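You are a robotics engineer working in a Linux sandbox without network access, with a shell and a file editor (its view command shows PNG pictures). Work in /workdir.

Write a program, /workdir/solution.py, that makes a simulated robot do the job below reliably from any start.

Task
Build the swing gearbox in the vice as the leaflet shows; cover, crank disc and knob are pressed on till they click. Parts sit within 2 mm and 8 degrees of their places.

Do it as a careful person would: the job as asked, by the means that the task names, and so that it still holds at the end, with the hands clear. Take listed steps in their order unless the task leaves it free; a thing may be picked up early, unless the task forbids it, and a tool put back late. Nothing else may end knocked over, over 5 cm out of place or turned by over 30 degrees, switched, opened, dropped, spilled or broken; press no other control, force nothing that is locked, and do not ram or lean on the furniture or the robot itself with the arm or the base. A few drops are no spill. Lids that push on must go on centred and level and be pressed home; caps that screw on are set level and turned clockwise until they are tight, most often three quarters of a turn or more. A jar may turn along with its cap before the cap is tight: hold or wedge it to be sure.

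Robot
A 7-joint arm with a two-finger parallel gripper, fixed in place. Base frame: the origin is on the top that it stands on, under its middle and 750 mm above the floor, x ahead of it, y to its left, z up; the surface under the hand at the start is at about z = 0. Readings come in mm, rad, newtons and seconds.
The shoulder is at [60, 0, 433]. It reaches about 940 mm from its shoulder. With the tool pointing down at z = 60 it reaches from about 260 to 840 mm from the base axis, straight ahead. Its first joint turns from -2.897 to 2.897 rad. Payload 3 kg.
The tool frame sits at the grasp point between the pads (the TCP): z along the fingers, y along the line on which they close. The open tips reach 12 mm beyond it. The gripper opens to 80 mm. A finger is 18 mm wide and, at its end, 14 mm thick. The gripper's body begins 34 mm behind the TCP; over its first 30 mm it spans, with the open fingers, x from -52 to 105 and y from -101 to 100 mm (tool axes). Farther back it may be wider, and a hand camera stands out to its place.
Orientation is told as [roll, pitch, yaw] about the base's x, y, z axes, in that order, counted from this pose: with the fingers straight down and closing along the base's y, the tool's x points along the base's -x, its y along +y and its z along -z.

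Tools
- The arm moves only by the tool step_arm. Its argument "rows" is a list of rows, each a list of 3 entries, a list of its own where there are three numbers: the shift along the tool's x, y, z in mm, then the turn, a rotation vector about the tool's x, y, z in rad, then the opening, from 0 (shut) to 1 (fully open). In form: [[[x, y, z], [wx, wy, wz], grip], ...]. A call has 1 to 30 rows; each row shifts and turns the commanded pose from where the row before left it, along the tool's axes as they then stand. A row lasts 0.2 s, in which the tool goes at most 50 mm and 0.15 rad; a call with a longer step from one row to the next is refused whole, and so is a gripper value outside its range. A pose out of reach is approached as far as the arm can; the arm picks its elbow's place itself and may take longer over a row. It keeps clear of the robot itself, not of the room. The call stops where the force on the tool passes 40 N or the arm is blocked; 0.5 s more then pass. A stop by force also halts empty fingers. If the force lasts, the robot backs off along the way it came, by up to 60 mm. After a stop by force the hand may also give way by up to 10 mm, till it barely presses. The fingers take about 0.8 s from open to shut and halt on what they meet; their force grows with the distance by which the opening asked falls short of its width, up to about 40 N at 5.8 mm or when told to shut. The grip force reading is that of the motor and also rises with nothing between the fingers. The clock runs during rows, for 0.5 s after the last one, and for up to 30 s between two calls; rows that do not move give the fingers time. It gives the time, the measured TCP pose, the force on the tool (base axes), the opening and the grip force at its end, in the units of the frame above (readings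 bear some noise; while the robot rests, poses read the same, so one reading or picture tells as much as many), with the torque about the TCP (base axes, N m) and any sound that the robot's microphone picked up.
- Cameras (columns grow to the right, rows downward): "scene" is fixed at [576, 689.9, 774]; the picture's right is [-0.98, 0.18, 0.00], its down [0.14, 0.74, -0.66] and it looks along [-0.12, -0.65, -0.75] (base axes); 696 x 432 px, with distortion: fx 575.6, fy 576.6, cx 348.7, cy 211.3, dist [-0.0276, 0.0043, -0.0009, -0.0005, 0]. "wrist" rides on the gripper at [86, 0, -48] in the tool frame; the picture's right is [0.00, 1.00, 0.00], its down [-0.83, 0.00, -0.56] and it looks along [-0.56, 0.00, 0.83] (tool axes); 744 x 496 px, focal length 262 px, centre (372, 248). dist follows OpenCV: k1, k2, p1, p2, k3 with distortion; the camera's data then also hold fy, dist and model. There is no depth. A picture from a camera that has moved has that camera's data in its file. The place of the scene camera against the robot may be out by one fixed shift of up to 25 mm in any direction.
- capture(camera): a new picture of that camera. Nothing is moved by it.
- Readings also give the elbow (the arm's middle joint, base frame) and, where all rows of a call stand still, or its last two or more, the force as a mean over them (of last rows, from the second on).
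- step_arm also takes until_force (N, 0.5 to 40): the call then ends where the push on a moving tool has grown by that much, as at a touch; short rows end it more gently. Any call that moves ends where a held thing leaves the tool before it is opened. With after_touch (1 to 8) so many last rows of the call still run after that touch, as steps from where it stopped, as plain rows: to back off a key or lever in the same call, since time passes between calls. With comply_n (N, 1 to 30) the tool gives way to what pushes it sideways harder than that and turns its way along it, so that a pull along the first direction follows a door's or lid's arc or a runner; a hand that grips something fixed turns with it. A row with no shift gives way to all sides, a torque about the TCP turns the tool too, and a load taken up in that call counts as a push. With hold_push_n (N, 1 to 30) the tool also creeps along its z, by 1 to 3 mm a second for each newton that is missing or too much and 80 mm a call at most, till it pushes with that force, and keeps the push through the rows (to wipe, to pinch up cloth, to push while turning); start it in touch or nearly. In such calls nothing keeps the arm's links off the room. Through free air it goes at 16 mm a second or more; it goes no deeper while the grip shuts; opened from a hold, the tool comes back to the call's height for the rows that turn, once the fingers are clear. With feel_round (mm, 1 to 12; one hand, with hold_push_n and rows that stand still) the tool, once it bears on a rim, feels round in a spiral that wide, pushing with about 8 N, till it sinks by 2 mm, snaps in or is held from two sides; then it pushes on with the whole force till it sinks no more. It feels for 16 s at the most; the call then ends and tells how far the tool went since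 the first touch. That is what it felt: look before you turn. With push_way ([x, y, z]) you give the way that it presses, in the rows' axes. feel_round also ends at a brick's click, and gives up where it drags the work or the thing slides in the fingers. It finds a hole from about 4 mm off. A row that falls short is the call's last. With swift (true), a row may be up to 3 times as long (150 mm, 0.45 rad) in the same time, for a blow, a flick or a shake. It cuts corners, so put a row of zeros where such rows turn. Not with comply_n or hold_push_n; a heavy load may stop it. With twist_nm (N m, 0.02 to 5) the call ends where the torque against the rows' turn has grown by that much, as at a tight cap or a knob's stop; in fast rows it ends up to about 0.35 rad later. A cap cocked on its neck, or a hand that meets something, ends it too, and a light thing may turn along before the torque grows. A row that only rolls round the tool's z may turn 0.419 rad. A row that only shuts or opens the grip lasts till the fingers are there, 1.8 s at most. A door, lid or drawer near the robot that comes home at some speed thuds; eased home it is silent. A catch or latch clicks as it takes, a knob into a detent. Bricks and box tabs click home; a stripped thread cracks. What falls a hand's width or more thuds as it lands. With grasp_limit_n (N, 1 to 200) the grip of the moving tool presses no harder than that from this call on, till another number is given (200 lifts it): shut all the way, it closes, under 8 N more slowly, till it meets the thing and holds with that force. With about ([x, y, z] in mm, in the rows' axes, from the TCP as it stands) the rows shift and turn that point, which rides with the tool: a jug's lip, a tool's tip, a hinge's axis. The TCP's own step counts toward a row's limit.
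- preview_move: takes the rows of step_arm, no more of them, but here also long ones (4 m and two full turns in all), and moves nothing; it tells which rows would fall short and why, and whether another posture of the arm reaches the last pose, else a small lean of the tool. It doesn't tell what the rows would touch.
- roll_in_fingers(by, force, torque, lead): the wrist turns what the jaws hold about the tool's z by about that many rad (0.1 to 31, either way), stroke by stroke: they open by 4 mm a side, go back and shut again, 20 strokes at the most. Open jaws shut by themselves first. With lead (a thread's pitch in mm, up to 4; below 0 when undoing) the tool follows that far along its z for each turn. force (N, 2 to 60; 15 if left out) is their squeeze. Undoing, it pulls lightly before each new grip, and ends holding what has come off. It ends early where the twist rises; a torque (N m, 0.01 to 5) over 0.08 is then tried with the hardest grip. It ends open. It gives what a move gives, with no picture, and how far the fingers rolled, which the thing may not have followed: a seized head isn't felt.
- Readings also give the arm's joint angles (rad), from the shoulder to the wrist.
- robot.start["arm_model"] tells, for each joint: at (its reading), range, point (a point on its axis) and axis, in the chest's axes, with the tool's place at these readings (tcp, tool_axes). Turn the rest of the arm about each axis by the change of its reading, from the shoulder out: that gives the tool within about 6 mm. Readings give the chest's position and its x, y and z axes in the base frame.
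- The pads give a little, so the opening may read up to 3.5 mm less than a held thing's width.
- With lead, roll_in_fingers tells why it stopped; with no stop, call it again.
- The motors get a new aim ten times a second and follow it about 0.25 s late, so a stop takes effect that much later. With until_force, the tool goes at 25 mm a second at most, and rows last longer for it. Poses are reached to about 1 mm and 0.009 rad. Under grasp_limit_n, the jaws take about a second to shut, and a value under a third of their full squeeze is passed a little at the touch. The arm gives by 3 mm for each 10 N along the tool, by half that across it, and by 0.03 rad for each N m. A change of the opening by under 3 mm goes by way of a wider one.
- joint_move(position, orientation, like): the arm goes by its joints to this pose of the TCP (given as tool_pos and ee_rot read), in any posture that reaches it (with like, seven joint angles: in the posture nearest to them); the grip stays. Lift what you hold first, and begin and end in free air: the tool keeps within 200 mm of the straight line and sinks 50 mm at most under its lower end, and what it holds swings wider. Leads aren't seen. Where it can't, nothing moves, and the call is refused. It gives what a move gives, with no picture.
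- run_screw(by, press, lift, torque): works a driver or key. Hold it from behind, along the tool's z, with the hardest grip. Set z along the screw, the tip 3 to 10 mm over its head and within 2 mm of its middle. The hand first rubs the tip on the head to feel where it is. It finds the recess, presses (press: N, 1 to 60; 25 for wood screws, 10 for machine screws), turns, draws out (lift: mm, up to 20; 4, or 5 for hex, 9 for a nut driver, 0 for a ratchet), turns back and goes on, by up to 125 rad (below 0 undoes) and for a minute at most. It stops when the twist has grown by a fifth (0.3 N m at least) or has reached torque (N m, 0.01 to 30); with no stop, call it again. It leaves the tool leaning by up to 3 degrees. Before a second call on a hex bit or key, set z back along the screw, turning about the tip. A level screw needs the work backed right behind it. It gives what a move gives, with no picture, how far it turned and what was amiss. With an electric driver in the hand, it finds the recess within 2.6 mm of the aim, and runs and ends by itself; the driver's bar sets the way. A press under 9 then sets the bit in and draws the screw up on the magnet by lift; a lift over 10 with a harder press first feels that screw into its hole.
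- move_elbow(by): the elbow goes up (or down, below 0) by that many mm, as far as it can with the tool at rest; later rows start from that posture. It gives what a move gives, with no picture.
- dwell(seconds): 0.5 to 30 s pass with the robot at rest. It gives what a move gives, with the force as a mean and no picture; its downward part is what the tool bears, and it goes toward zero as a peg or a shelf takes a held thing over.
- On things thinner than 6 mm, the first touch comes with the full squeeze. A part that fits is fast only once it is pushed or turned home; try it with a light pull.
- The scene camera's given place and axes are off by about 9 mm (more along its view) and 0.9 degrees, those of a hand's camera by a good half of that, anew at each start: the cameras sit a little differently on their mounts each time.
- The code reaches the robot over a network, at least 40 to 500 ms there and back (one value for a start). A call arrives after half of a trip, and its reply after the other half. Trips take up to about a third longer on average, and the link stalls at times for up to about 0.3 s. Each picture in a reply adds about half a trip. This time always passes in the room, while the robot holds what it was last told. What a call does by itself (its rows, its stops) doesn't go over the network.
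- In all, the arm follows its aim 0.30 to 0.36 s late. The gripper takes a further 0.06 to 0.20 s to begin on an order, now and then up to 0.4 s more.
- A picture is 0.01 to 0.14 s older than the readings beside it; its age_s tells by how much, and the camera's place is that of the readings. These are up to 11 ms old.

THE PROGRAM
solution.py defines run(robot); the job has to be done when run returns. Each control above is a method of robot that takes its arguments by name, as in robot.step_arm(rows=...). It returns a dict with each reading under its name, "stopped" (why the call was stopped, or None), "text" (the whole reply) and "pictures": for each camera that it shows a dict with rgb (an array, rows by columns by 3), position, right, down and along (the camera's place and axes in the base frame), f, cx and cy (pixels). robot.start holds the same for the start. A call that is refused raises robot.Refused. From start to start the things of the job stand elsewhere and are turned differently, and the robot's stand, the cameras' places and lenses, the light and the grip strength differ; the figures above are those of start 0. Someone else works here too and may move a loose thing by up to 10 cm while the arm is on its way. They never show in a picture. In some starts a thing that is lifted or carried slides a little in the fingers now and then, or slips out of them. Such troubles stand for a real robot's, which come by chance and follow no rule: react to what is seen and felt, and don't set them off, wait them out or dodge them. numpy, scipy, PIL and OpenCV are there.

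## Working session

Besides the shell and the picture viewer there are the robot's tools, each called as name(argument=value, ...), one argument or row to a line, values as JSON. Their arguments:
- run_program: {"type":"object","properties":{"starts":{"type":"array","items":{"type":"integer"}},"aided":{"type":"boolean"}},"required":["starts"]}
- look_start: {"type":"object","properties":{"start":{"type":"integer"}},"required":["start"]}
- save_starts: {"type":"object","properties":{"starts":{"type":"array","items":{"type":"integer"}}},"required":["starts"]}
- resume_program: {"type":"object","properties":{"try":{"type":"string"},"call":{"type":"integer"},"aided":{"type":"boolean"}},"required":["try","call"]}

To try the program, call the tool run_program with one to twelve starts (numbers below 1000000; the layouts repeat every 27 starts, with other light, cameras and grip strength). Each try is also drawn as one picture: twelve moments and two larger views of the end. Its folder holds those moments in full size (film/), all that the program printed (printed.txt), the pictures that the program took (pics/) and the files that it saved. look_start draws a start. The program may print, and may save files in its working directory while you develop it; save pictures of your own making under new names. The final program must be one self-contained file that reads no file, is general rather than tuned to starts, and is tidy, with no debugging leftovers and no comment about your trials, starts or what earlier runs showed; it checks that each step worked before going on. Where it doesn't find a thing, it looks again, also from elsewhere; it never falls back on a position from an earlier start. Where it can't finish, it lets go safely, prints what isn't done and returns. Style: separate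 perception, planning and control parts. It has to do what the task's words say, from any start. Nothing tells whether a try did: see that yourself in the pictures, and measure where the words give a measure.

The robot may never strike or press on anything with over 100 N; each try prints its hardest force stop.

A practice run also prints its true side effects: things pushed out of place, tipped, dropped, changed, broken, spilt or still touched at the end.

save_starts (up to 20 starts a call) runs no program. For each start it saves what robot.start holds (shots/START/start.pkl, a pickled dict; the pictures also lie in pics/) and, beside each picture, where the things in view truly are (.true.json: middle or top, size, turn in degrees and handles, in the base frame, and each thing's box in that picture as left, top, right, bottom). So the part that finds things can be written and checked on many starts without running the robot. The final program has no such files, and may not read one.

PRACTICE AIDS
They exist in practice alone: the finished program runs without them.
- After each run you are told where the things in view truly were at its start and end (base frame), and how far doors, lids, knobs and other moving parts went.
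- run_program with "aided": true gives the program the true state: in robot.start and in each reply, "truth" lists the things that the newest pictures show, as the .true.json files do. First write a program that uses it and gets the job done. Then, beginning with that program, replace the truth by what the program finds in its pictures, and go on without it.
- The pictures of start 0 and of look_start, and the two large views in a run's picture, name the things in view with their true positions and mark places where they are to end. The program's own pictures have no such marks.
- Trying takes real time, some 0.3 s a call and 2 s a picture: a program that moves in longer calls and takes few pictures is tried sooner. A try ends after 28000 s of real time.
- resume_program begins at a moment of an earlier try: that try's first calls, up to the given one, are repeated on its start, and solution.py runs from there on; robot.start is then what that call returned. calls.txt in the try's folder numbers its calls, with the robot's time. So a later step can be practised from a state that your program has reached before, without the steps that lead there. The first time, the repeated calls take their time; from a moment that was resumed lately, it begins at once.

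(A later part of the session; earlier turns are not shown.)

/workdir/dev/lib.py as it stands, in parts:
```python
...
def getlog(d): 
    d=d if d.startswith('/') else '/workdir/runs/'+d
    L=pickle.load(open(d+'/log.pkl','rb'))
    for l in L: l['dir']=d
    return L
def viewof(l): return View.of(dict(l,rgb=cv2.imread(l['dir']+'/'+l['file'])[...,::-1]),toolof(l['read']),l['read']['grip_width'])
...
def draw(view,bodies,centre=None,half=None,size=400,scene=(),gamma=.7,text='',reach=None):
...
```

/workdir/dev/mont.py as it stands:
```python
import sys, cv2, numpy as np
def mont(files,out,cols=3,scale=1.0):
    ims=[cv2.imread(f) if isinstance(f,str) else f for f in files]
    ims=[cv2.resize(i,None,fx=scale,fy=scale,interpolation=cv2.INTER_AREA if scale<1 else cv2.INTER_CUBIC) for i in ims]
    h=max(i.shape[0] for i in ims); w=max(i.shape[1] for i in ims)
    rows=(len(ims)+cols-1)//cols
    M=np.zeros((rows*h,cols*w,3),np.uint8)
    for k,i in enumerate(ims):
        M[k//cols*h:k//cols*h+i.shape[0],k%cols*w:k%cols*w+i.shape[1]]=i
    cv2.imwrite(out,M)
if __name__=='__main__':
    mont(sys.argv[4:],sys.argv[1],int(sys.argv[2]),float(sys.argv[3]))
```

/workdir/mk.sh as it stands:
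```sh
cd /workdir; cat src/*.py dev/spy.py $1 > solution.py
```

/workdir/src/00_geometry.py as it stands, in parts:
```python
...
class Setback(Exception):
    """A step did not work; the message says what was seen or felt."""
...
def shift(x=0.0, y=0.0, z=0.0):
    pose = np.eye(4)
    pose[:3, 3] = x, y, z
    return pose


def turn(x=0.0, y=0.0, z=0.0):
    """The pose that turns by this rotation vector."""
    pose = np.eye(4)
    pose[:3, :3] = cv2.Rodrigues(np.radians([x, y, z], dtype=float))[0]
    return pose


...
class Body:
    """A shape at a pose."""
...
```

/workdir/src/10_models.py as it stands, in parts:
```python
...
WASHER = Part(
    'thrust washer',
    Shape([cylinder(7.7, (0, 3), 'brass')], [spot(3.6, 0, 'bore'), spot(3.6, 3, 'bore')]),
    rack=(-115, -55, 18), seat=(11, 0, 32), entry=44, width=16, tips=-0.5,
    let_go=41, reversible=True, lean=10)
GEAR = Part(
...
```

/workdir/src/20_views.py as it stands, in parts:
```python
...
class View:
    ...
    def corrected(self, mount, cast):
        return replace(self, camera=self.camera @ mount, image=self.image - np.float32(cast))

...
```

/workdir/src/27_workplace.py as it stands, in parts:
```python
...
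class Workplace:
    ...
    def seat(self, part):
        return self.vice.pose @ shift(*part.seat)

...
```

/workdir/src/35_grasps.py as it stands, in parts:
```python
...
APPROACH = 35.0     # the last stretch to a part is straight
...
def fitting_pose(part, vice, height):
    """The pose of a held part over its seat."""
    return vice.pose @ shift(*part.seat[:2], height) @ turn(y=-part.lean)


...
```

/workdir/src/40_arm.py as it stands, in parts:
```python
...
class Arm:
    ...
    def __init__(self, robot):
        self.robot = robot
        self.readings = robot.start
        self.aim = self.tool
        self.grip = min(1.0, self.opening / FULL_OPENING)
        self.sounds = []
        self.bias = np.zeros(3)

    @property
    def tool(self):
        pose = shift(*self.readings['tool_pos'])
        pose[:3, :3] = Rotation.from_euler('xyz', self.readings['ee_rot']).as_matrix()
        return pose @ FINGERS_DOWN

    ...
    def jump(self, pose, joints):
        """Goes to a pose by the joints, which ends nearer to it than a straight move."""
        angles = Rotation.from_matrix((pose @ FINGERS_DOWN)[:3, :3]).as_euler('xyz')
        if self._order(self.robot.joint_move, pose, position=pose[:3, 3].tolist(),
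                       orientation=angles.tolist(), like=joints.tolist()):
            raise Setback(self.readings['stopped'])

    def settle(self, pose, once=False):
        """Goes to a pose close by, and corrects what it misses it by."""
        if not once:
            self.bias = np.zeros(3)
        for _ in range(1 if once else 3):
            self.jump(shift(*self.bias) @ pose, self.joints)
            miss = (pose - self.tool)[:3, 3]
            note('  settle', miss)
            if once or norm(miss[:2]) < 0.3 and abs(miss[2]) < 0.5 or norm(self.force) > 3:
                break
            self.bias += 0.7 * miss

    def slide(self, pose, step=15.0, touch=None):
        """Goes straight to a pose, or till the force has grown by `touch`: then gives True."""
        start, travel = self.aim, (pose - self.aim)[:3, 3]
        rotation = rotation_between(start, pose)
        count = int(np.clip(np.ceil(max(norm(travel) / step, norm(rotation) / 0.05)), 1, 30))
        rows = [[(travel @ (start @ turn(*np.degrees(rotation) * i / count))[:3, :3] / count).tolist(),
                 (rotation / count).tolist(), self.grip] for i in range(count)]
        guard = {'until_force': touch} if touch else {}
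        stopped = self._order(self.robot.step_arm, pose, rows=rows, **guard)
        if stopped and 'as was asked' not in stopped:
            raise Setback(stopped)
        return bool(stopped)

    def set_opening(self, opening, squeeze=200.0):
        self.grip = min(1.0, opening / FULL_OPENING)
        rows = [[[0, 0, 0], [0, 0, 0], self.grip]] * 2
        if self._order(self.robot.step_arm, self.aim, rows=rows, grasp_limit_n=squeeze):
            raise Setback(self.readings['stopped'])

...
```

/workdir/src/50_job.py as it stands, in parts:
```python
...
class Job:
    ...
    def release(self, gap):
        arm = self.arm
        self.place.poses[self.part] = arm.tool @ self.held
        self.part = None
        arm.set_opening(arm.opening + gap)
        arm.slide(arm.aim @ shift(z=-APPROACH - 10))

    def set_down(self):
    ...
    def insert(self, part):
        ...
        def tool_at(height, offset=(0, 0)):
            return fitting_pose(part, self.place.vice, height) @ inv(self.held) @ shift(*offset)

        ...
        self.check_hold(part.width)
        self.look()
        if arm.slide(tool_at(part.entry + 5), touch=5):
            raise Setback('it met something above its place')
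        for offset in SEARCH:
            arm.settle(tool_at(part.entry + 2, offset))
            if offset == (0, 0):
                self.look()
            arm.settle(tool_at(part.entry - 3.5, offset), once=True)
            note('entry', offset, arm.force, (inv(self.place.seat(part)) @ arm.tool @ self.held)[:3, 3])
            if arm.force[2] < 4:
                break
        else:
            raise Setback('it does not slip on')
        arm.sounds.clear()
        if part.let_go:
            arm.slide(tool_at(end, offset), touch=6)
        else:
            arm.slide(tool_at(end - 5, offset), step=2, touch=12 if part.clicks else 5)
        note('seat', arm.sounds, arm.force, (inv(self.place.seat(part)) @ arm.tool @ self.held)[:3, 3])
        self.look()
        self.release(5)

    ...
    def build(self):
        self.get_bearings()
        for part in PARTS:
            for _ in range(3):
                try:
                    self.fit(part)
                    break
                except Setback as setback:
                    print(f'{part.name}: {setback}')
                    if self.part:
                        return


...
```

```bash
cd /workdir; cat runs/019_start14/notes.txt | cut -c1-170 | sed -n 15,235p; cat runs/019_start14/printed.txt
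```

```text
# grasp thrust washer True 0.00 180.00
15 29s pick/set_opening [ 65.7  43.3 177.1] y-75 F [-0.  0.  0.] w 27.5 q3 0.3 
16 37s pick/go/jump [-114.4  -54.8   95.5] y-140 F [ 0. -0.  0.] w 27.5 q3 -0.0 
17 38s pick/go/jump [-114.8  -54.8   64.7] y-140 F [ 1.  0. -0.] w 27.5 q3 -0.0 
18 pick/look x008.png
# pregrasp 3.51 [-0.16 -0.1   0.  ]
19 41s pick/slide [-115.6  -55.    32.3] y-140 F [ 0. -1. -0.] w 27.5 q3 -0.0 
20 42s pick/settle/jump [-115.1  -54.8   29.7] y-140 F [ 1.  0. -0.] w 27.5 q3 -0.0 
#   settle [ 0.16 -0.11  0.07]
21 43s pick/set_opening [-115.1  -54.8   29.7] y-140 F [-0.  0. -0.] w 14.9 q3 -0.0 
22 pick/look x009.png
23 45s pick/slide [-115.3  -56.1   64.3] y-140 F [ 0. -0. -0.] w 14.9 q3 -0.0 
24 pick/look x010.png
25 46s insert/go/jump [-115.2  -54.5   94.9] y-140 F [-1. -0. -1.] w 14.9 q3 -0.0 
26 49s insert/go/jump [ 9.   0.1 95. ] y-90 F [ 0.  1. -1.] w 14.9 q3 0.3 
27 50s insert/go/jump [ 9.4  0.1 83.5] y-90 F [0. 0. 0.] w 14.9 q3 0.3 
28 insert/look x011.png
29 52s insert/slide [ 9.  -0.5 60.5] y-90 F [-1. -0. -0.] w 14.9 q3 0.3 
30 53s insert/settle/jump [ 8.6 -0.4 57.1] y-90 F [ 0.  1. -1.] w 14.9 q3 0.3 
#   settle [0.36 0.32 0.42]
31 54s insert/settle/jump [ 8.7 -0.4 57.3] y-90 F [-0.  1. -0.] w 14.9 q3 0.3 
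#   settle [0.26 0.32 0.22]
32 54s insert/settle/jump [ 9.5  0.8 58.3] y-90 F [-0.  0. -0.] w 14.9 q3 0.3 
#   settle [-0.54 -0.88 -0.78]
33 insert/look x012.png
34 56s insert/settle/jump [ 9.1 -0.3 52. ] y-90 F [ 0.  0. -1.] w 14.9 q3 0.2 
#   settle [-0.14  0.22  0.02]
# entry [0 0] [ 0.5  0.5 -0.6] [ 0.17 -0.25  8.49]
35 56s insert/slide [ 9.2 -0.3 51.9] y-90 F [ 2. -0. -1.] w 14.9 q3 0.2 
# seat [] [ 1.7 -0.3 -0.6] [ 0.24 -0.25  8.38]
36 insert/look x013.png
37 63s insert/release/set_opening [ 9.2 -0.3 51.9] y-90 F [ 0. -0.  1.] w 15.7 q3 0.2 
38 64s insert/release/slide [ 0.5 -0.4 92.5] y-90 F [  1.   0. -14.] w 15.7 q3 0.3 
39 72s inspect/set_opening [ 1.6 -0.5 88.6] y-90 F [  0.   0. -15.] w 16.1 q3 0.3 
40 74s inspect/look_at/go/jump [ 1.4 -0.5 90.3] y-90 F [ -1.  -1. -14.] w 16.1 q3 0.3 
41 79s inspect/look_at/go/jump [  5.8 -22.8  90.5] y72 F [ -0.  -0. -15.] w 16.1 q3 0.0 
42 84s inspect/look_at/go/jump [ 11.1 -45.   95.6] y-90 F [ -0.  -0. -14.] w 16.1 q3 -0.3 
43 inspect/look_at/look x014.png
44 87s inspect/look_at/go/jump [ -37.1 -108.1   95.7] y-60 F [ -1.   0. -15.] w 16.2 q3 0.0 
45 inspect/look_at/look x015.png
# inspect -7.40 [-0.42  0.42  3.09] 14.90 -0.80
46 90s set_opening [ -37.5 -107.8   95.8] y-60 F [ -0.  -0. -15.] w 16.2 q3 -0.0 
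47 92s locate/look_at/go/jump [  28.5 -107.6   95.2] y-60 F [  0.   1. -14.] w 16.2 q3 0.0 
48 locate/look_at/look x016.png
49 94s locate/look_at/go/jump [ 153.4 -133.6   95.6] y-60 F [  1.  -0. -14.] w 16.2 q3 -0.0 
50 locate/look_at/look x017.png
51 98s locate/look_at/go/jump [  48.5 -237.3   95.4] y-30 F [  0.   0. -14.] w 16.2 q3 0.0 
52 locate/look_at/look x018.png
53 104s locate/survey/go/jump [ 91.1 -15.2 147.4] y165 F [ -0.   1. -14.] w 16.2 q3 0.0 
54 locate/survey x019.png
55 108s locate/survey/go/jump [-20.3  -0.7 142.7] y90 F [  0.   0. -15.] w 16.2 q3 -0.0 
56 locate/survey x020.png
57 112s locate/survey/go/jump [-91.4 -14.5 148.5] y15 F [ -1.   0. -15.] w 16.2 q3 0.3 
58 locate/survey x021.png
59 116s locate/survey/go/jump [   0.  -124.1  190.8] y-90 F [  0.  -1. -15.] w 16.2 q3 0.0 
60 locate/survey x022.png
61 118s locate/survey/go/jump [ 59.   36.1 172. ] y-75 F [ -0.   1. -15.] w 16.2 q3 0.3 
62 locate/survey x023.png
63 124s locate/look_at/go/jump [-46.7 169.6 156.1] y-15 F [ -0.   0. -14.] w 16.2 q3 0.6 
64 locate/look_at/look x024.png
65 126s locate/look_at/go/jump [-46.3 169.9 155.2] y-15 F [  0.   1. -14.] w 16.2 q3 0.6 
66 locate/look_at/look x025.png
67 129s locate/look_at/go/jump [-45.5 169.9 155.7] y-15 F [  0.   0. -14.] w 16.2 q3 0.6 
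68 locate/look_at/look x026.png
69 137s locate/survey/go/jump [143.7 -24.4 148.1] y165 F [ -1.   1. -16.] w 16.3 q3 0.0 
70 locate/survey x027.png
71 141s locate/survey/go/jump [-27.6 -32.3 142.2] y90 F [  0.  -1. -15.] w 16.3 q3 0.0 
72 locate/survey x028.png
73 145s locate/survey/go/jump [-144.5  -25.   147.9] y15 F [ -0.   0. -15.] w 16.3 q3 0.3 
74 locate/survey x029.png
75 147s locate/survey/go/jump [   0.3 -145.3  190.3] y-90 F [  0.  -0. -14.] w 16.3 q3 0.0 
76 locate/survey x030.png
77 151s locate/survey/go/jump [ 73.   75.2 172.4] y-75 F [ -1.   1. -15.] w 16.3 q3 0.3 
78 locate/survey x031.png
79 156s locate/look_at/go/jump [-50.3 184.5 154.9] y-15 F [ -0.  -0. -15.] w 16.3 q3 0.6 
80 locate/look_at/look x032.png
81 159s locate/look_at/go/jump [-50.9 184.4 154.9] y-15 F [ -1.   1. -16.] w 16.3 q3 0.6 
82 locate/look_at/look x033.png
83 161s locate/look_at/go/jump [-50.5 184.1 155.4] y-15 F [  1.  -1. -15.] w 16.3 q3 0.6 
84 locate/look_at/look x034.png
85 168s locate/survey/go/jump [ 38.7  -4.5 147.8] y165 F [  0.  -1. -14.] w 16.3 q3 0.0 
86 locate/survey x035.png
87 172s locate/survey/go/jump [-13.2  31.  142.9] y90 F [ -1.  -0. -14.] w 16.3 q3 0.0 
88 locate/survey x036.png
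89 176s locate/survey/go/jump [-39.6  -4.  147.7] y15 F [  0.  -0. -16.] w 16.3 q3 0.3 
90 locate/survey x037.png
91 179s locate/survey/go/jump [   0.1 -102.8  190.7] y-90 F [ -0.  -0. -15.] w 16.3 q3 0.0 
92 locate/survey x038.png
93 182s locate/survey/go/jump [ 26.2  -5.2 172.4] y-90 F [ -0.  -0. -14.] w 16.3 q3 0.0 
94 locate/survey x039.png
95 190s locate/look_at/go/jump [-179.9  175.   100.2] y-120 F [ 0.  0. -0.] w 79.8 q3 0.6  heard: thud, thud
96 locate/look_at/look x040.png
97 198s locate/look_at/go/jump [-157.   187.6  100.1] y-0 F [ 0. -1. -1.] w 79.8 q3 0.6 
98 locate/look_at/look x041.png
99 201s locate/look_at/go/jump [-158.3  187.4   99.7] y-0 F [ 0. -1. -1.] w 79.8 q3 0.6 
100 locate/look_at/look x042.png
101 204s set_opening [-158.3  187.4   99.7] y-0 F [-0. -0. -0.] w 79.8 q3 0.6 
102 206s set_opening [-158.3  187.4   99.7] y-0 F [-0.  0.  0.] w 79.8 q3 0.6 
# grasp clutch shaft True 0.00 180.00
103 211s pick/set_opening [-158.3  187.4   99.6] y-0 F [ 0.  0. -1.] w 18.0 q3 0.6 
104 214s pick/go/jump [-114.8    5.1  101.4] y-50 F [-0. -0.  0.] w 18.0 q3 0.0 
105 pick/look x043.png
# pregrasp 2.34 [0.66 0.09 0.  ]
106 216s pick/slide [-115.5    5.    69. ] y-50 F [-0.  0.  1.] w 18.0 q3 0.0 
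107 217s pick/settle/jump [-115.     5.1   66.1] y-50 F [-0. -0.  0.] w 18.0 q3 0.0 
#   settle [0.06 0.   0.17]
108 218s pick/set_opening [-114.9    5.1   66.1] y-50 F [-0. -0.  0.] w 5.1 q3 0.0 
109 pick/look x044.png
110 220s pick/slide [-115.3    5.4  101.2] y-50 F [-0.  0.  0.] w 5.1 q3 -0.0 
111 pick/look x045.png
112 221s insert/go/jump [-115.3    5.1  134.7] y-50 F [ 0. -1.  0.] w 5.1 q3 -0.0 
113 223s insert/go/jump [-13.3  -0.2 135. ] y-60 F [ 1.  0. -0.] w 5.1 q3 -0.0 
114 224s insert/go/jump [-13.1   0.  124.4] y-60 F [-1.  0. -0.] w 5.1 q3 -0.0 
115 insert/look x046.png
116 226s insert/slide [-13.4   0.2  97.9] y-60 F [-0.  0.  0.] w 5.1 q3 -0.0 
117 227s insert/settle/jump [-13.   -0.2  94.8] y-60 F [ 0.  0. -0.] w 5.1 q3 -0.0 
#   settle [-0.13  0.15  0.29]
118 insert/look x047.png
119 228s insert/settle/jump [-13.2   0.1  89.2] y-60 F [0. 0. 0.] w 5.1 q3 -0.0 
#   settle [ 0.07 -0.15  0.39]
# entry [0 0] [0.1 0.1 0.5] [-0.11  0.01  5.11]
120 230s insert/slide [-13.2   0.1  79.7] y-60 F [ 0. -1.  0.] w 5.1 q3 -0.0 
# seat [] [ 0.2 -0.6  0.2] [-0.11  0.01 -4.39]
121 insert/look x048.png
122 232s insert/release/set_opening [-13.2   0.1  79.7] y-60 F [0. 1. 0.] w 10.0 q3 -0.0 
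123 233s insert/release/slide [-13.6  -0.2 124.5] y-60 F [-1.  0.  1.] w 10.0 q3 -0.0 
124 235s inspect/set_opening [-13.6  -0.2 124.7] y-60 F [-1.  1.  0.] w 79.8 q3 -0.0 
125 236s inspect/look_at/go/jump [-20.6  12.8 100.2] y-60 F [ 0. -1.  0.] w 79.8 q3 -0.0 
126 inspect/look_at/look x049.png
127 237s inspect/look_at/go/jump [ 51.  -21.1  99.6] y-60 F [0. 0. 1.] w 79.8 q3 0.0 
128 inspect/look_at/look x050.png
# inspect -2.69 [ 0.2  -0.9  -2.58] 0.21 0.00
# grasp worm wheel True 0.00 180.00
129 241s pick/set_opening [ 50.9 -20.9  99.6] y-60 F [-0. -1. -1.] w 41.8 q3 0.0 
130 244s pick/go/jump [-61.9   0.4  95.1] y45 F [-1. -1.  0.] w 41.8 q3 0.0 
131 248s pick/go/jump [-175.4   20.2   95.1] y-140 F [-1. -0.  0.] w 41.8 q3 0.4 
132 249s pick/go/jump [-174.7   20.2   64.4] y-140 F [-0. -0.  0.] w 41.8 q3 0.3 
133 pick/look x051.png
# pregrasp 1.29 [ 0.7  -0.39  0.  ]
134 251s pick/slide [-175.    19.8   31.7] y-140 F [0. 0. 0.] w 41.8 q3 0.3 
135 252s pick/settle/jump [-175.1   19.5   29.6] y-140 F [-1. -0.  0.] w 41.8 q3 0.3 
#   settle [ 0.18  0.54 -0.33]
136 253s pick/settle/jump [-175.    20.6   28.5] y-140 F [-0.  0.  1.] w 41.8 q3 0.3 
#   settle [ 0.08 -0.56  0.77]
137 254s pick/settle/jump [-175.4   20.2   29.7] y-140 F [0. 0. 1.] w 41.8 q3 0.3 
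#   settle [ 0.48 -0.16 -0.43]
138 256s pick/set_opening [-175.4   20.2   29.6] y-140 F [ 0. -0. -0.] w 27.5 q3 0.3 
139 pick/look x052.png
140 257s pick/slide [-175.    20.5   64.5] y-140 F [ 0. -0.  0.] w 27.5 q3 0.3 
141 pick/look x053.png
142 260s insert/go/jump [-174.4   20.6  135.5] y-140 F [ 0.  0. -0.] w 27.5 q3 0.5 
143 262s insert/go/jump [-13.1   0.2 135.5] y140 F [-0.  1.  0.] w 27.5 q3 0.0 
144 263s insert/go/jump [-13.2  -0.4 111.8] y140 F [ 0.  0. -1.] w 27.4 q3 0.0 
145 insert/look x054.png
146 264s insert/slide [-13.    0.1 106.8] y140 F [0. 0. 1.] w 27.4 q3 0.0 
147 265s insert/settle/jump [-13.2  -0.2 103.8] y140 F [ 0. -0. -1.] w 27.4 q3 0.0 
#   settle [-0.02  0.34 -0.11]
148 266s insert/settle/jump [-13.3  -0.2 103.8] y140 F [-1.  0. -1.] w 27.4 q3 0.0 
#   settle [ 0.08  0.34 -0.11]
149 267s insert/settle/jump [-13.7   0.8 103.7] y140 F [-1.  0. -1.] w 27.4 q3 0.0 
#   settle [ 0.48 -0.66 -0.01]
150 insert/look x055.png
151 268s insert/settle/jump [-13.   -0.2  98.5] y140 F [ 0. -1.  0.] w 27.4 q3 0.0 
#   settle [-0.22  0.34 -0.31]
# entry [0 0] [ 0.2 -0.7  0.3] [ 0.22 -0.34 42.81]
152 269s insert/slide [-13.   -0.3  77.6] y140 F [ 0.  0. -0.] w 27.4 q3 0.0 
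# seat [] [ 0.   0.4 -0.1] [ 0.22 -0.44 21.91]
153 insert/look x056.png
154 271s insert/release/set_opening [-13.   -0.4  77.5] y140 F [ 0.  0. -1.] w 32.5 q3 0.0 
155 272s insert/release/slide [-14.2   0.1 121.8] y140 F [-1. -0.  0.] w 32.5 q3 0.0 
156 274s inspect/set_opening [-14.1   0.1 121.7] y140 F [ 1. -0.  0.] w 80.0 q3 0.0 
157 276s inspect/look_at/go/jump [ -1.3 -10.2  99.9] y140 F [-0.  0. -0.] w 80.0 q3 0.0 
158 inspect/look_at/look x057.png
159 277s inspect/look_at/go/jump [-128.   -27.    99.9] y140 F [-1.  1. -1.] w 80.0 q3 -0.0 
160 inspect/look_at/look x058.png
# inspect -4.20 [-0.15 -0.37  0.42] 1.18 0.00
# grasp clutch spring True 0.00 180.00
161 281s pick/set_opening [-127.8  -27.2  100.1] y140 F [ 0. -1.  0.] w 23.0 q3 -0.0 
162 283s pick/go/jump [-114.5   59.8   64.2] y-160 F [ 0. -0. -0.] w 23.0 q3 0.3 
163 pick/look x059.png
# pregrasp 2.87 [0.16 0.12 0.  ]
164 286s pick/slide [-114.6   59.9   32. ] y-160 F [0. 0. 0.] w 23.0 q3 0.2 
165 286s pick/settle/jump [-114.9   59.5   29. ] y-160 F [-1. -1.  0.] w 23.0 q3 0.2 
#   settle [0.23 0.3  0.27]
166 287s pick/settle/jump [-114.7   59.5   29. ] y-160 F [1. 1. 0.] w 23.0 q3 0.2 
#   settle [0.03 0.3  0.27]
167 288s pick/settle/jump [-114.8   59.5   29. ] y-160 F [-0. -0. -0.] w 23.0 q3 0.2 
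#   settle [0.13 0.3  0.27]
168 290s pick/set_opening [-115.    60.3   30. ] y-160 F [-0. -1.  0.] w 10.3 q3 0.2 
169 pick/look x060.png
170 292s pick/slide [-114.7   60.2   64. ] y-160 F [-0. -1.  0.] w 10.3 q3 0.3 
171 pick/look x061.png
172 294s insert/go/jump [-114.3   59.1  135.4] y-160 F [ 0. -0.  0.] w 10.3 q3 0.6 
173 297s insert/go/jump [-13.2   0.  135.1] y140 F [ 0. -2.  0.] w 10.3 q3 0.0 
174 298s insert/go/jump [-13.1   0.1 113.4] y140 F [-1. -0.  0.] w 10.3 q3 0.0 
175 insert/look x062.png
176 299s insert/slide [-13.6  -0.4 107.7] y140 F [ 0. -0. -0.] w 10.3 q3 0.0 
177 300s insert/settle/jump [-13.2   0.1 104.5] y140 F [-0.  1.  0.] w 10.3 q3 0.0 
#   settle [0.   0.02 0.49]
178 insert/look x063.png
179 301s insert/settle/jump [-13.3  -0.1  99.1] y140 F [-0.  0. -1.] w 10.3 q3 0.0 
#   settle [0.1  0.22 0.39]
# entry [0 0] [-0.4  0.1 -0.9] [-0.06 -0.21 34.11]
180 303s insert/slide [-14.   -0.1  76. ] y140 F [-0. -0.  1.] w 10.3 q3 0.0 
# seat [] [-0.3 -0.3  0.7] [-0.8  -0.26 11.01]
181 insert/look x064.png
182 305s insert/release/set_opening [-13.9  -0.1  75.9] y140 F [-0. -0. -1.] w 15.2 q3 0.0 
183 306s insert/release/slide [-13.2   0.2 120.9] y140 F [-1. -0.  0.] w 15.2 q3 0.0 
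184 308s inspect/set_opening [-13.1   0.3 120.9] y140 F [-0. -0. -0.] w 79.6 q3 0.0 
185 309s inspect/look_at/go/jump [ -1.4  -9.4 100.4] y140 F [ 1. -0. -0.] w 79.6 q3 0.0 
186 inspect/look_at/look x065.png
187 310s inspect/look_at/go/jump [  0.4 -70.8  95.4] y130 F [0. 1. 0.] w 79.6 q3 0.0 
188 312s inspect/look_at/go/jump [  0.1 -69.8  95.4] y101 F [-1.  0. -1.] w 79.6 q3 0.0 
189 314s inspect/look_at/go/jump [ -5.  117.5  99.9] y140 F [0. 0. 0.] w 79.6 q3 0.3 
190 inspect/look_at/look x066.png
# inspect -6.15 [ 0.96  1.62 -1.06] 31.06 1.24
# grasp gearbox cover True 0.00 180.00
191 315s pick/set_opening [ -5.2 117.6  99.9] y140 F [-0.  1.  0.] w 61.9 q3 0.3 
192 318s pick/go/jump [104.7  65.4  73.8] y168 F [-0.  1.  1.] w 62.0 q3 0.1 the force on the tool passed its limit at 40 N (the readings are from after the stop); the co
# grasp gearbox cover True 0.00 180.00
193 319s pick/set_opening [104.5  66.4  73.9] y168 F [-0. -1.  1.] w 61.4 q3 0.1 
crank gear: the camera cannot be brought near enough
crank gear: the camera cannot be brought near enough
crank gear: the camera cannot be brought near enough
gearbox cover: the force on the tool passed its limit at 40 N (the readings are from after the stop); the commanded pose is now the measured one
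gearbox cover: it has moved
gearbox cover: it has moved
```

View /workdir/runs/019_start14/x014.png

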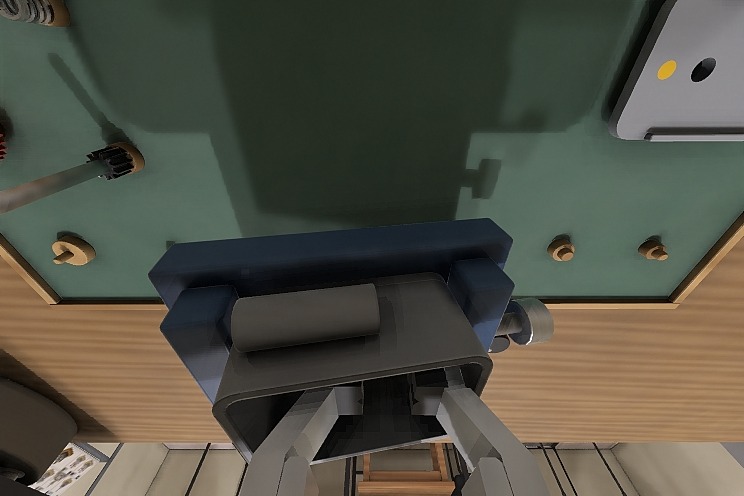

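```bash
cd /workdir; cat > dev/t_in.py <<'E'
from lib import *
L=getlog('019_start14'); ims=[]
for i in (9,11,12,13):
    l=L[i]; s=l['state']; v=viewof(l).corrected(s['mount'],0)
    b=Body(WASHER.shape,v.tool@s['held'])
    ims.append(draw(v,[b],b.middle,35,480,text=l['tag']))
    print(l['truth']['thrust washer'], b.middle)
cv2.imwrite('v/a.png',np.vstack([np.hstack(ims[:2]),np.hstack(ims[2:])]))
E
python dev/t_in.py
```

```text
{'name': 'thrust washer', 'centre': [335.0, 210.0, 20.0], 'size': [16.0, 16.0, 3.0], 'yaw': 0.0, 'tilt': 2, 'foot_top_z': [18.0, 22.0], 'n': 22} [334.82 209.95  19.37]
{'name': 'thrust washer', 'centre': [461.0, 265.0, 74.0], 'size': [16.0, 16.0, 3.0], 'yaw': 50.0, 'tilt': 8, 'foot_top_z': [71.0, 77.0], 'n': 28} [461.06 264.83  73.32]
{'name': 'thrust washer', 'centre': [461.0, 266.0, 48.0], 'size': [16.0, 16.0, 3.0], 'yaw': 50.0, 'tilt': 8, 'foot_top_z': [45.0, 51.0], 'n': 33} [461.16 265.53  48.12]
{'name': 'thrust washer', 'centre': [461.0, 265.0, 42.0], 'size': [16.0, 16.0, 3.0], 'yaw': 50.0, 'tilt': 8, 'foot_top_z': [39.0, 45.0], 'n': 36} [460.86 264.43  41.72]
```

View /workdir/v/a.png

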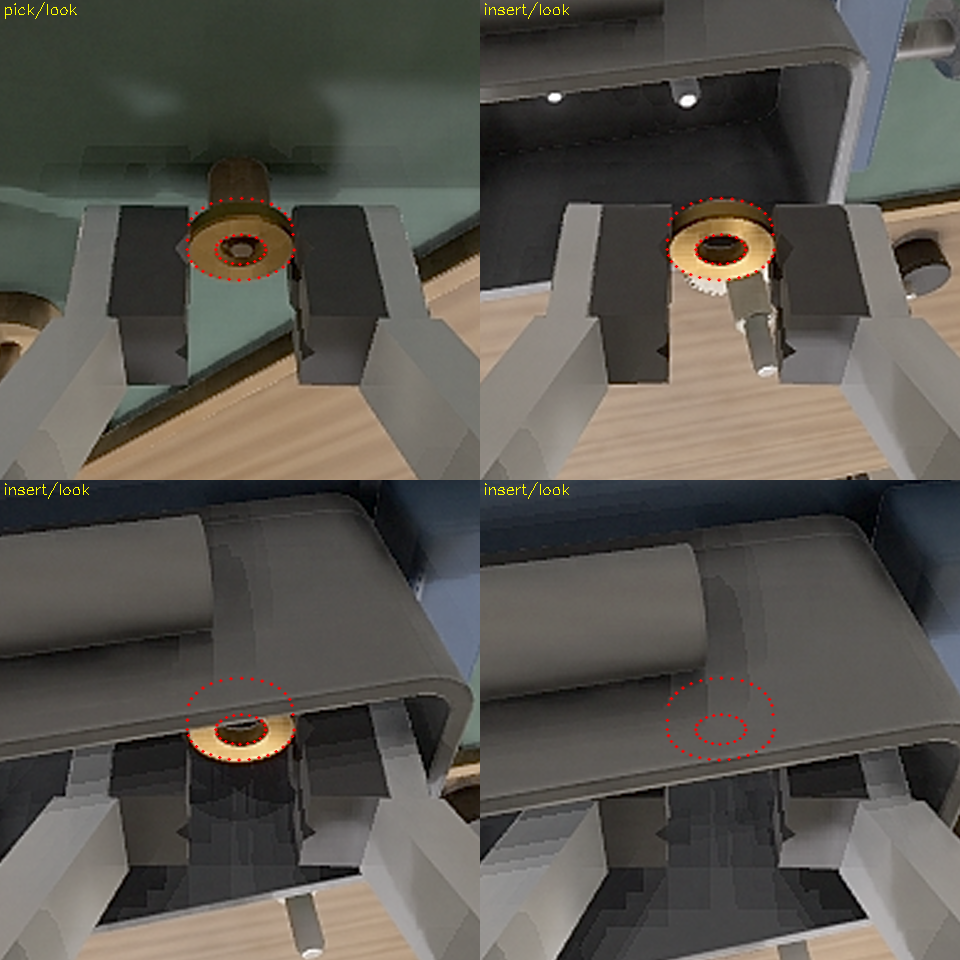

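```bash
cd /workdir; python - <<'E'
import re
p='src/10_models.py'; s=open(p).read()
s=s.replace("width=16, tips=-0.5,\n    let_go=41, reversible=True, lean=10)","width=16, tips=0.8,\n    let_go=41.5, reversible=True, lean=4)")
open(p,'w').write(s)
p='src/35_grasps.py'; s=open(p).read()
s=s.replace('''    """The pose of a held part over its seat."""
    return vice.pose @ shift(*part.seat[:2], height) @ turn(y=-part.lean)''','''    """The pose of a held part over its seat. One that leans comes down from that side."""
    aside = part.lean / 20 * max(0, height - part.entry - 2)
    return vice.pose @ shift(part.seat[0] - aside, part.seat[1], height) @ turn(y=-part.lean)''')
open(p,'w').write(s)
p='src/40_arm.py'; s=open(p).read()
a=s.index("    def settle"); b=s.index("    def slide")
s=s[:a]+'''    def settle(self, pose):
        """Goes to a pose close by, once more if it misses it by much."""
        for _ in range(2):
            self.jump(pose, self.joints)
            if norm((pose - self.tool)[:2, 3]) < 0.5 or norm(self.force) > 3:
                break

'''+s[b:]
s=s.replace("        self.bias = np.zeros(3)\n","")
open(p,'w').write(s)
p='src/50_job.py'; s=open(p).read()
s=s.replace("arm.settle(tool_at(part.entry - 3.5, offset), once=True)","arm.settle(tool_at(max(end, part.entry - 3.5), offset))")
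s=s.replace('''        arm.set_opening(arm.opening + gap)
        arm.slide(arm.aim @ shift(z=-APPROACH - 10))''','''        arm.set_opening(arm.opening + gap)
        if arm.slide(arm.aim @ shift(z=-APPROACH), touch=6):
            raise Setback('the fingers are caught')''')
s=s.replace("self.release(5)","self.release(3.2 if part.lean else 6)")
s=s.replace('''                    if self.part:
                        return
''','''                    if self.part or 'caught' in str(setback):
                        return
            else:
                return
''')
open(p,'w').write(s)
E
sed -n 235,262p runs/019_start14/notes.txt | cut -c1-150; sh mk.sh
```

```text
193 319s pick/set_opening [104.5  66.4  73.9] y168 F [-0. -1.  1.] w 61.4 q3 0.1 
194 320s pick/go/jump [145.1  39.9  64.5] y-180 F [ 0. -1.  0.] w 61.4 q3 0.0 
195 pick/look x067.png
# pregrasp -4.71 [-0.76 -2.13  0.  ]
# grasp gearbox cover True 0.00 180.00
196 322s pick/set_opening [145.   40.   64.2] y180 F [ 0. -1.  0.] w 61.4 q3 0.0 
197 323s pick/go/jump [145.   40.   64.2] y180 F [ 0. -1.  1.] w 61.4 q3 0.0 
198 pick/look x068.png
# pregrasp -4.80 [-0.7  -1.29  0.  ]
199 324s set_opening [144.9  40.   64.2] y180 F [-0.  0.  0.] w 79.8 q3 0.0 
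200 326s locate/look_at/go/jump [ 36.  -49.6 100.4] y180 F [0. 0. 0.] w 79.8 q3 -0.0 
201 locate/look_at/look x069.png
202 328s locate/look_at/go/jump [ 120.7 -144.9  100. ] y180 F [0. 0. 0.] w 79.8 q3 0.0 
203 locate/look_at/look x070.png
204 330s locate/look_at/go/jump [  35.3 -240.3  100.3] y180 F [0. 2. 1.] w 79.8 q3 0.0 
205 locate/look_at/look x071.png
# grasp crank disc True 0.00 180.00
206 334s pick/set_opening [  35.5 -240.   100.1] y180 F [ 0. -1.  0.] w 34.0 q3 0.0 
207 339s pick/go/jump [ 105.4 -143.8   52.5] y36 F [-0.  0.  0.] w 34.0 q3 -0.0 
208 pick/look x072.png
# pregrasp 4.28 [0.27 0.5  0.  ]
209 341s pick/slide [ 105.7 -144.3   19.8] y36 F [ 0. -0.  0.] w 34.0 q3 -0.0 
210 342s pick/settle/jump [ 105.5 -144.4   16.7] y36 F [-0. -0.  0.] w 34.0 q3 -0.0 
#   settle [0.23 0.11 0.37]
211 343s pick/set_opening [ 105.5 -144.3   17.5] y36 F [-0.  0. -0.] w 20.5 q3 -0.0 
212 pick/look x073.png
213 345s pick/slide [ 105.9 -143.7   52. ] y36 F [-0. -0.  0.] w 20.5 q3 0.0 
214 pick/look x074.png
```

run_program(
  starts=[0,14,1,2],
  aided=true,
)

```text
start 0: the program ran to its end; ended at 360 s after 260 calls; force stops 0; side effects: none; picture: runs/020_start0/film.png
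truly, at the start (base frame, mm): thrust washer middle [583.0, 286.0, 20.0], turned -135.0 degrees; crank gear middle [351.0, 190.0, 21.0], turned -141.0 degrees; clutch shaft middle [626.0, 244.0, 42.0], turned -135.0 degrees; worm wheel middle [679.0, 276.0, 20.0], turned -135.0 degrees; clutch spring middle [665.0, 205.0, 20.0], turned -135.0 degrees; gearbox cover middle [467.0, 35.0, 21.0], turned -135.0 degrees; crank disc middle [631.0, 165.0, 16.0], turned -175.0 degrees; pull knob middle [521.0, 326.0, 11.0], turned -154.0 degrees; gearbox housing middle [535.0, 160.0, 35.0], turned -135.0 degrees; gearbox tray middle [541.0, 166.0, 11.0], turned -135.0 degrees
truly, at the end (base frame, mm): clutch shaft middle [561.0, 182.0, 60.0], turned -61.0 degrees; gearbox cover middle [537.0, 161.0, 71.0], turned -138.0 degrees; crank disc middle [529.0, 154.0, 78.0], turned -138.0 degrees; pull knob middle [549.0, 174.0, 85.0], turned -170.0 degrees; gearbox housing middle [534.0, 159.0, 35.0], turned -135.0 degrees; gearbox tray middle [541.0, 166.0, 11.0], turned -135.0 degrees; gearbox leaflet middle [657.0, -90.0, 133.0], turned -127.0 degrees

start 14: the program ran to its end; ended at 331 s after 254 calls; force stops 0; side effects: none; picture: runs/020_start14/film.png
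truly, at the start (base frame, mm): thrust washer middle [335.0, 210.0, 20.0], turned 0.0 degrees; crank gear middle [486.0, 144.0, 21.0], turned -60.0 degrees; clutch shaft middle [335.0, 270.0, 42.0], turned 0.0 degrees; worm wheel middle [275.0, 285.0, 20.0], turned 0.0 degrees; clutch spring middle [335.0, 325.0, 20.0], turned 0.0 degrees; gearbox cover middle [595.0, 305.0, 21.0], turned 0.0 degrees; crank disc middle [556.0, 121.0, 8.0], turned 176.0 degrees; pull knob middle [437.0, 362.0, 24.0], turned -91.0 degrees; gearbox housing middle [458.0, 265.0, 35.0], turned 0.0 degrees
truly, at the end (base frame, mm): clutch shaft middle [437.0, 265.0, 60.0], turned -10.0 degrees; gearbox cover middle [450.0, 265.0, 67.0], turned 0.0 degrees; pull knob middle [437.0, 265.0, 90.0], turned -131.0 degrees; gearbox housing middle [458.0, 265.0, 35.0], turned 0.0 degrees; gearbox tray middle [450.0, 265.0, 11.0], turned 0.0 degrees; gearbox leaflet middle [559.0, 545.0, 133.0], turned -7.0 degrees

start 1: the program ran to its end; ended at 423 s after 307 calls; force stops 0; side effects: gb knob is still touched; picture: runs/020_start1/film.png
truly, at the start (base frame, mm): thrust washer middle [385.0, 160.0, 20.0], turned 0.0 degrees; crank gear middle [579.0, 79.0, 21.0], turned 89.0 degrees; clutch shaft middle [385.0, 220.0, 42.0], turned 0.0 degrees; worm wheel middle [325.0, 235.0, 20.0], turned 0.0 degrees; clutch spring middle [385.0, 275.0, 20.0], turned 0.0 degrees; gearbox cover middle [645.0, 255.0, 21.0], turned 0.0 degrees; crank disc middle [708.0, 265.0, 19.0], turned -140.0 degrees; pull knob middle [700.0, 160.0, 19.0], turned 167.0 degrees; gearbox housing middle [508.0, 215.0, 35.0], turned 0.0 degrees; gearbox tray middle [500.0, 215.0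, 11.0], turned 0.0 degrees; gearbox leaflet middle [598.0, 478.0, 133.0], turned 1.0 degrees
truly, at the end (base frame, mm): clutch shaft middle [487.0, 217.0, 60.0], turned -53.0 degrees; gearbox cover middle [500.0, 215.0, 68.0], turned -14.0 degrees; crank disc middle [511.0, 213.0, 77.0], turned -61.0 degrees; pull knob middle [391.0, 90.0, 86.0], turned -32.0 degrees; gearbox housing middle [508.0, 215.0, 35.0], turned 0.0 degrees; gearbox tray middle [500.0, 215.0, 11.0], turned 0.0 degrees; gearbox leaflet middle [598.0, 478.0, 133.0], turned 1.0 degrees
pull knob: it has moved
pull knob: the robot refused a move: it found no way there; nothing moved

start 2: the program ran to its end; ended at 53 s after 36 calls; force stops 0; side effects: gb housing is still touched; picture: runs/020_start2/film.png
truly, at the start (base frame, mm): thrust washer middle [583.0, 286.0, 20.0], turned -135.0 degrees; crank gear middle [658.0, 382.0, 27.0], turned 56.0 degrees; clutch shaft middle [626.0, 244.0, 42.0], turned -135.0 degrees; worm wheel middle [679.0, 276.0, 20.0], turned -135.0 degrees; clutch spring middle [665.0, 205.0, 20.0], turned -135.0 degrees; gearbox cover middle [467.0, 35.0, 21.0], turned -135.0 degrees; crank disc middle [332.0, 17.0, 8.0], turned 170.0 degrees; pull knob middle [562.0, 109.0, 19.0], turned -127.0 degrees; gearbox housing middle [535.0, 160.0, 35.0], turned -135.0 degrees; gearbox tray middle [541.0, 166.0, 11.0], turned -135.0 degrees
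truly, at the end (base frame, mm): thrust washer middle [533.0, 158.0, 34.0], turned -112.0 degrees; crank gear middle [658.0, 382.0, 27.0], turned 56.0 degrees; clutch shaft middle [626.0, 244.0, 42.0], turned -135.0 degrees; worm wheel middle [679.0, 276.0, 20.0], turned -135.0 degrees; clutch spring middle [665.0, 205.0, 20.0], turned -135.0 degrees; gearbox cover middle [467.0, 35.0, 21.0], turned -135.0 degrees; crank disc middle [332.0, 17.0, 8.0], turned 170.0 degrees; gearbox housing middle [535.0, 160.0, 35.0], turned -135.0 degrees; gearbox tray middle [541.0, 166.0, 11.0], turned -135.0 degrees; gearbox leaflet middle [698.0, -90.0, 133.0], turned -135.0 degrees
thrust washer: the fingers are caught
```

```bash
cd /workdir; tail -12 runs/020_start2/notes.txt | cut -c1-170; for s in 0 14 1; do echo == $s; grep -E "^#|heard|stopped|ARM" runs/020_start$s/notes.txt | cut -c1-130; done
```

```text
28 46s insert/slide [ 9.4  0.3 62.3] y90 F [-1. -0.  0.] w 13.9 q3 -0.0 
29 47s insert/settle/jump [10.4  0.  58.9] y90 F [ 0. -0. -0.] w 13.9 q3 -0.0 
30 insert/look x012.png
31 48s insert/settle/jump [10.   0.8 55.1] y90 F [ 1. -2.  1.] w 13.9 q3 -0.0 
32 50s insert/settle/jump [10.   0.8 55.1] y90 F [ 2. -2.  2.] w 13.9 q3 -0.0 
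# entry [0 0] [ 2.1 -1.5  2.1] [-0.05  0.63 10.2 ]
33 51s insert/slide [10.   0.8 55.1] y90 F [ 2. -2.  1.] w 13.9 q3 -0.0 
# seat [] [ 2.07 -1.46  1.44] [-0.05  0.63 10.2 ]
34 insert/look x013.png
35 52s insert/release/set_opening [ 9.7  0.1 54.4] y90 F [1. 2. 2.] w 16.7 q3 -0.0 
36 53s insert/release/slide [ 9.4  0.1 57.5] y90 F [ 1. -0.  1.] w 16.8 q3 -0.0 stopped in row 2: the force on the tool changed by as much as was asked; the commanded pos
# cpu 10.45
== 0
# grasp thrust washer True 0.00 180.00
# pregrasp 2.77 [ 0.06 -0.13  0.  ]
# entry [0 0] [-0.1  0.3  0.4] [-0.09 -0.05  9.37]
# seat [] [-0.04 -0.23 -0.02] [-0.09 -0.05  9.47]
# inspect -1.70 [-1.2   0.13 -0.72] 19.67 0.39
# grasp crank gear True 0.00 180.00
# pregrasp 2.80 [ 0.05 -0.2   0.  ]
# entry [0 0] [-1.3 -2.7  0.6] [1.36 0.1  5.14]
67 103s insert/slide [11.7 -0.1 75.9] y180 F [ 0. -1.  1.] w 6.9 q3 0.0 stopped in row 6: the force on the tool changed by as much
# seat [] [ 0.3 -0.7  1. ] [ 1.18 -0.02 -0.26]
# inspect -1.86 [ 0.55 -0.47 -1.73] 1.28 0.01
# grasp clutch shaft True 0.00 180.00
# pregrasp 2.04 [-0.   -0.33  0.  ]
# entry [0 0] [-1.5 -0.5  3.7] [-0.84  0.12  7.74]
93 138s insert/slide [-13.8  -0.6  91.9] y150 F [0. 0. 1.] w 4.8 q3 -0.0 stopped in row 3: the force on the tool changed by as muc
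# seat [] [0.1 0.1 1.3] [-0.43 -0.47  7.54]
# inspect -1.52 [0.87 0.81 3.18] 5.62 0.11
# grasp worm wheel True 0.00 180.00
# pregrasp 1.33 [-0.04 -0.4   0.  ]
# entry [0 0] [-0.4 -0.3  0.3] [-0.29  0.14 42.84]
# seat [] [-1.3 -1.9  1.3] [ 0.56  0.99 23.34]
# inspect -2.36 [-1.09  3.11 -0.97] 25.23 0.17
# grasp clutch spring True 0.00 180.00
# pregrasp 3.43 [-0.42 -1.54  0.  ]
# entry [0 0] [ 0.6  0.4 -0.1] [-0.33 -0.4  34.54]
# seat [] [ 0.2 -0.8  2.6] [-0.02 -0.32 12.54]
# inspect -3.90 [0.66 0.2  0.91] 4.41 0.08
# grasp gearbox cover True 0.00 180.00
# pregrasp 3.55 [ 0.05 -0.19  0.  ]
# entry [0 0] [-0.1 -0.2  0. ] [ 0.24 -0.21 22.24]
174 246s insert/slide [ 2.  -0.2 89.6] y180 F [-3. -2.  2.] w 49.3 q3 0.0 stopped in row 8: the force on the tool changed by as mu
# seat [] [-3.1 -1.6  1.8] [ 1.73 -0.28 14.24]
# inspect -2.47 [ 1.22 -1.12  1.51] 3.87 2.66
# grasp crank disc True 0.00 180.00
# pregrasp 3.59 [ 0.   -0.17  0.  ]
# entry [0 0] [0.7 0.6 4.7] [-0.96  0.03  7.14]
# entry [1.2 0. ] [-0.4  0.   5.3] [-2.09  1.16  7.14]
# entry [0.6  1.04] [-0.2 -0.4  5.4] [-0.61  1.66  7.14]
# entry [-0.6   1.04] [-1.6 -0.2  0.4] [1.31 0.44 5.24]
216 300s insert/slide [12.6 -0.2 90.5] y-50 F [-1. -2.  2.] w 20.4 q3 0.1 stopped in row 5: the force on the tool changed by as mu
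# seat [] [-1.3 -1.5  2.2] [1.37 0.1  4.94]
# inspect -3.22 [-1.4  -0.6   1.36] 7.39 -1.74
# grasp pull knob True 0.00 180.00
# pregrasp 4.14 [-0.04 -0.18  0.  ]
# entry [0 0] [0.7 0.2 0. ] [-0.11  0.42  6.04]
# seat [] [-1.3 -1.4  2.1] [-0.21  0.26 -3.76]
# inspect 2.12 [ 0.65  0.29 -4.47] 7.21 -0.10
# cpu 32.34
== 14
# grasp thrust washer True 0.00 180.00
# pregrasp 2.93 [-0.5   0.46  0.  ]
# entry [0 0] [ 0.6 -0.1  0.1] [0.37 0.06 9.02]
# seat [] [-0.19  0.16  0.11] [0.37 0.06 9.02]
# inspect 1.32 [-0.28  0.15  0.18] 3.26 0.01
# grasp crank gear True 0.00 180.00
# pregrasp 3.13 [-0.06 -0.14  0.  ]
# entry [0 0] [ 1.1  0.  -0.8] [-0.34  0.56  5.79]
67 95s insert/slide [10.7  0.3 75.7] y180 F [0. 0. 1.] w 7.2 q3 0.0 stopped in row 6: the force on the tool changed by as much as 
# seat [] [0.5 0.5 0.8] [-0.34  0.46 -0.11]
# inspect -0.05 [-0.31 -0.53  0.03] 0.62 0.00
# grasp clutch shaft True 0.00 180.00
# pregrasp 1.91 [-0.33  0.08  0.  ]
# entry [0 0] [0.3 0.3 0.7] [ 0.18 -0.1   5.39]
93 129s insert/slide [-12.7   0.4  83.8] y-30 F [-1.  1.  1.] w 5.4 q3 -0.0 stopped in row 6: the force on the tool changed by as 
# seat [] [-0.6  0.6  0.8] [ 0.39  0.2  -0.21]
# inspect 0.78 [ 0.22 -0.19 -0.46] 0.13 0.00
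# grasp worm wheel True 0.00 180.00
# pregrasp 1.31 [0.42 0.14 0.  ]
# entry [0 0] [-0.5  0.   0.4] [ 0.05  0.52 42.59]
# seat [] [ 0.2  0.7 -0.2] [ 0.05  0.62 21.49]
# inspect 0.22 [-0.02 -0.14 -0.4 ] 1.87 0.01
# grasp clutch spring True 0.00 180.00
# pregrasp 2.78 [-0.06  0.71  0.  ]
# entry [0 0] [-0.2 -0.1  0.1] [ 0.07  0.14 34.19]
# seat [] [-0.1  0.2  0.7] [-1.07 -0.21 11.89]
# inspect 0.61 [ 1.17  1.16 -0.53] 9.90 0.39
# grasp gearbox cover True 0.00 180.00
# pregrasp 3.28 [ 0.02 -0.02  0.  ]
# entry [0 0] [-0.3 -0.6 -0.2] [-0.11  0.17 22.59]
177 235s insert/slide [-0.4  0.2 75.3] y-180 F [0. 1. 1.] w 49.2 q3 0.0 stopped in row 14: the force on the tool changed by as muc
# seat ['heard: snap'] [0.2 0.6 1.2] [-0.22  0.27  0.29]
# inspect 0.22 [-0.26 -0.16 -0.2 ] 0.11 -0.10
# grasp crank disc True 0.00 180.00
# pregrasp 4.03 [0.29 0.17 0.  ]
# entry [0 0] [ 0.1 -0.4  0.1] [-0.11  0.02  4.79]
212 281s insert/slide [11.4  0.3 84.8] y130 F [-0. -0.  1.] w 20.7 q3 0.0 stopped in row 5: the force on the tool changed by as mu
# seat ['heard: snap'] [-0.3 -0.4  1.2] [0.39 0.42 0.09]
# inspect 1.33 [-0.28 -0.03  0.  ] 1.10 -1.12
# grasp pull knob True 0.00 180.00
# pregrasp 3.89 [-0.    0.15  0.  ]
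# entry [0 0] [-0.1  0.   0.5] [0.35 0.15 5.69]
246 321s insert/slide [-12.7   0.7  99.7] y100 F [-1. -1. 10.] w 15.5 q3 0.0  heard: snap
# seat ['heard: snap'] [-0.9 -0.6 10.3] [ 0.37  0.46 -0.11]
# inspect 2.20 [0.1  0.44 0.36] 0.32 -0.00
# cpu 35.05
== 1
# grasp thrust washer True 0.00 180.00
# pregrasp 3.23 [-0.22 -0.13  0.  ]
# entry [0 0] [1.1 0.9 2.8] [-0.17  0.49 10.38]
# seat [] [1.43 1.51 2.07] [-0.19  0.49 10.28]
# inspect 1.81 [ 0.84 -0.04 -0.5 ] 5.17 0.11
# grasp crank gear True 0.00 180.00
# pregrasp 2.50 [-0.05 -0.03  0.  ]
# entry [0 0] [-0.2 -0.7  0.3] [-0.05  0.47  5.85]
65 89s insert/slide [10.7  0.3 75.1] y-0 F [ 0. -1.  1.] w 6.7 q3 0.0 stopped in row 6: the force on the tool changed by as much a
# seat [] [ 0.3 -0.8  0.8] [ 0.05  0.27 -0.55]
# inspect -0.44 [ 0.04  0.27 -0.17] 0.55 0.00
# grasp clutch shaft True 0.00 180.00
# pregrasp 2.47 [-0.34 -0.17  0.  ]
# entry [0 0] [ 0.  -0.7 -0.1] [-0.15  0.38  5.55]
94 124s insert/slide [-13.3  -0.3  84.2] y-30 F [ 1. -1.  1.] w 5.3 q3 -0.0 stopped in row 6: the force on the tool changed by as 
# seat [] [ 1.  -0.8  0.9] [-0.13 -0.12 -0.45]
# inspect 1.01 [-0.62  0.34 -0.1 ] 0.35 -0.00
# grasp worm wheel True 0.00 180.00
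# pregrasp 1.41 [-0.38  0.23  0.  ]
# entry [0 0] [ 0.7 -0.3 -0.5] [-0.05 -0.2  42.35]
# seat [] [ 0.4  0.1 -0.5] [-0.63 -0.82 21.55]
# inspect -1.36 [ 0.16  1.47 -0.14] 3.18 0.01
# grasp clutch spring True 0.00 180.00
# pregrasp 2.89 [0.13 1.25 0.  ]
# entry [0 0] [-0.4 -0.7  0.1] [-0.49  0.09 34.35]
# seat [] [ 0.   0.  -0.4] [ 0.51 -1.01 11.75]
# inspect -0.52 [-0.12  1.65  0.24] 9.85 -0.02
# grasp gearbox cover True 0.00 180.00
# pregrasp 3.41 [ 0.09 -0.19  0.  ]
# entry [0 0] [-0.1 -0.2 -0.3] [ 0.21  0.24 23.05]
180 230s insert/slide [-0.4  0.1 75.5] y0 F [0. 1. 0.] w 49.3 q3 0.0 stopped in row 14: the force on the tool changed by as much a
# seat ['heard: snap'] [0.3 0.9 0.5] [-0.09  0.14 -0.05]
# inspect 0.61 [ 0.14  0.3  -0.48] 0.20 0.03
# grasp crank disc False 20.80 173.29
# pregrasp 2.49 [-0.25  0.02 -0.1 ]
211 274s set_down/slide [  -0.2 -169.6   14. ] y-135 F [-2. -1.  5.] w 21.2 q3 0.0 stopped in row 1: the force on the tool changed
# grasp crank disc True 0.00 180.00
# pregrasp 4.00 [-0.33 -0.14  0.  ]
# entry [0 0] [-0.5  0.1 -0.5] [-0.1  -0.04  4.45]
237 316s insert/slide [11.9  0.1 84.4] y130 F [-1. -0. 10.] w 20.7 q3 -0.0  heard: snap
# seat ['heard: snap'] [-1.3 -0.3  9.6] [ 0.81  0.17 -0.25]
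# inspect 1.10 [ 0.41  0.13 -0.21] 1.69 -2.79
249 331s locate/look_at/go/jump [61.  25.9 94.6] y121 F [-2.  1. -1.] w 80.0 q3 0.0  heard: pop
# grasp pull knob False 179.24 139.24
# pregrasp 0.95 [ 0.1  -1.15 -0.02]
# grasp pull knob False 92.39 151.61
# pregrasp -7.83 [0. 0. 0.]
# grasp pull knob False 92.19 143.81
# pregrasp 4.17 [ 0.06 -0.05  0.18]
# REFUSED joint_move it found no way there; nothing moved
# cpu 49.30
```

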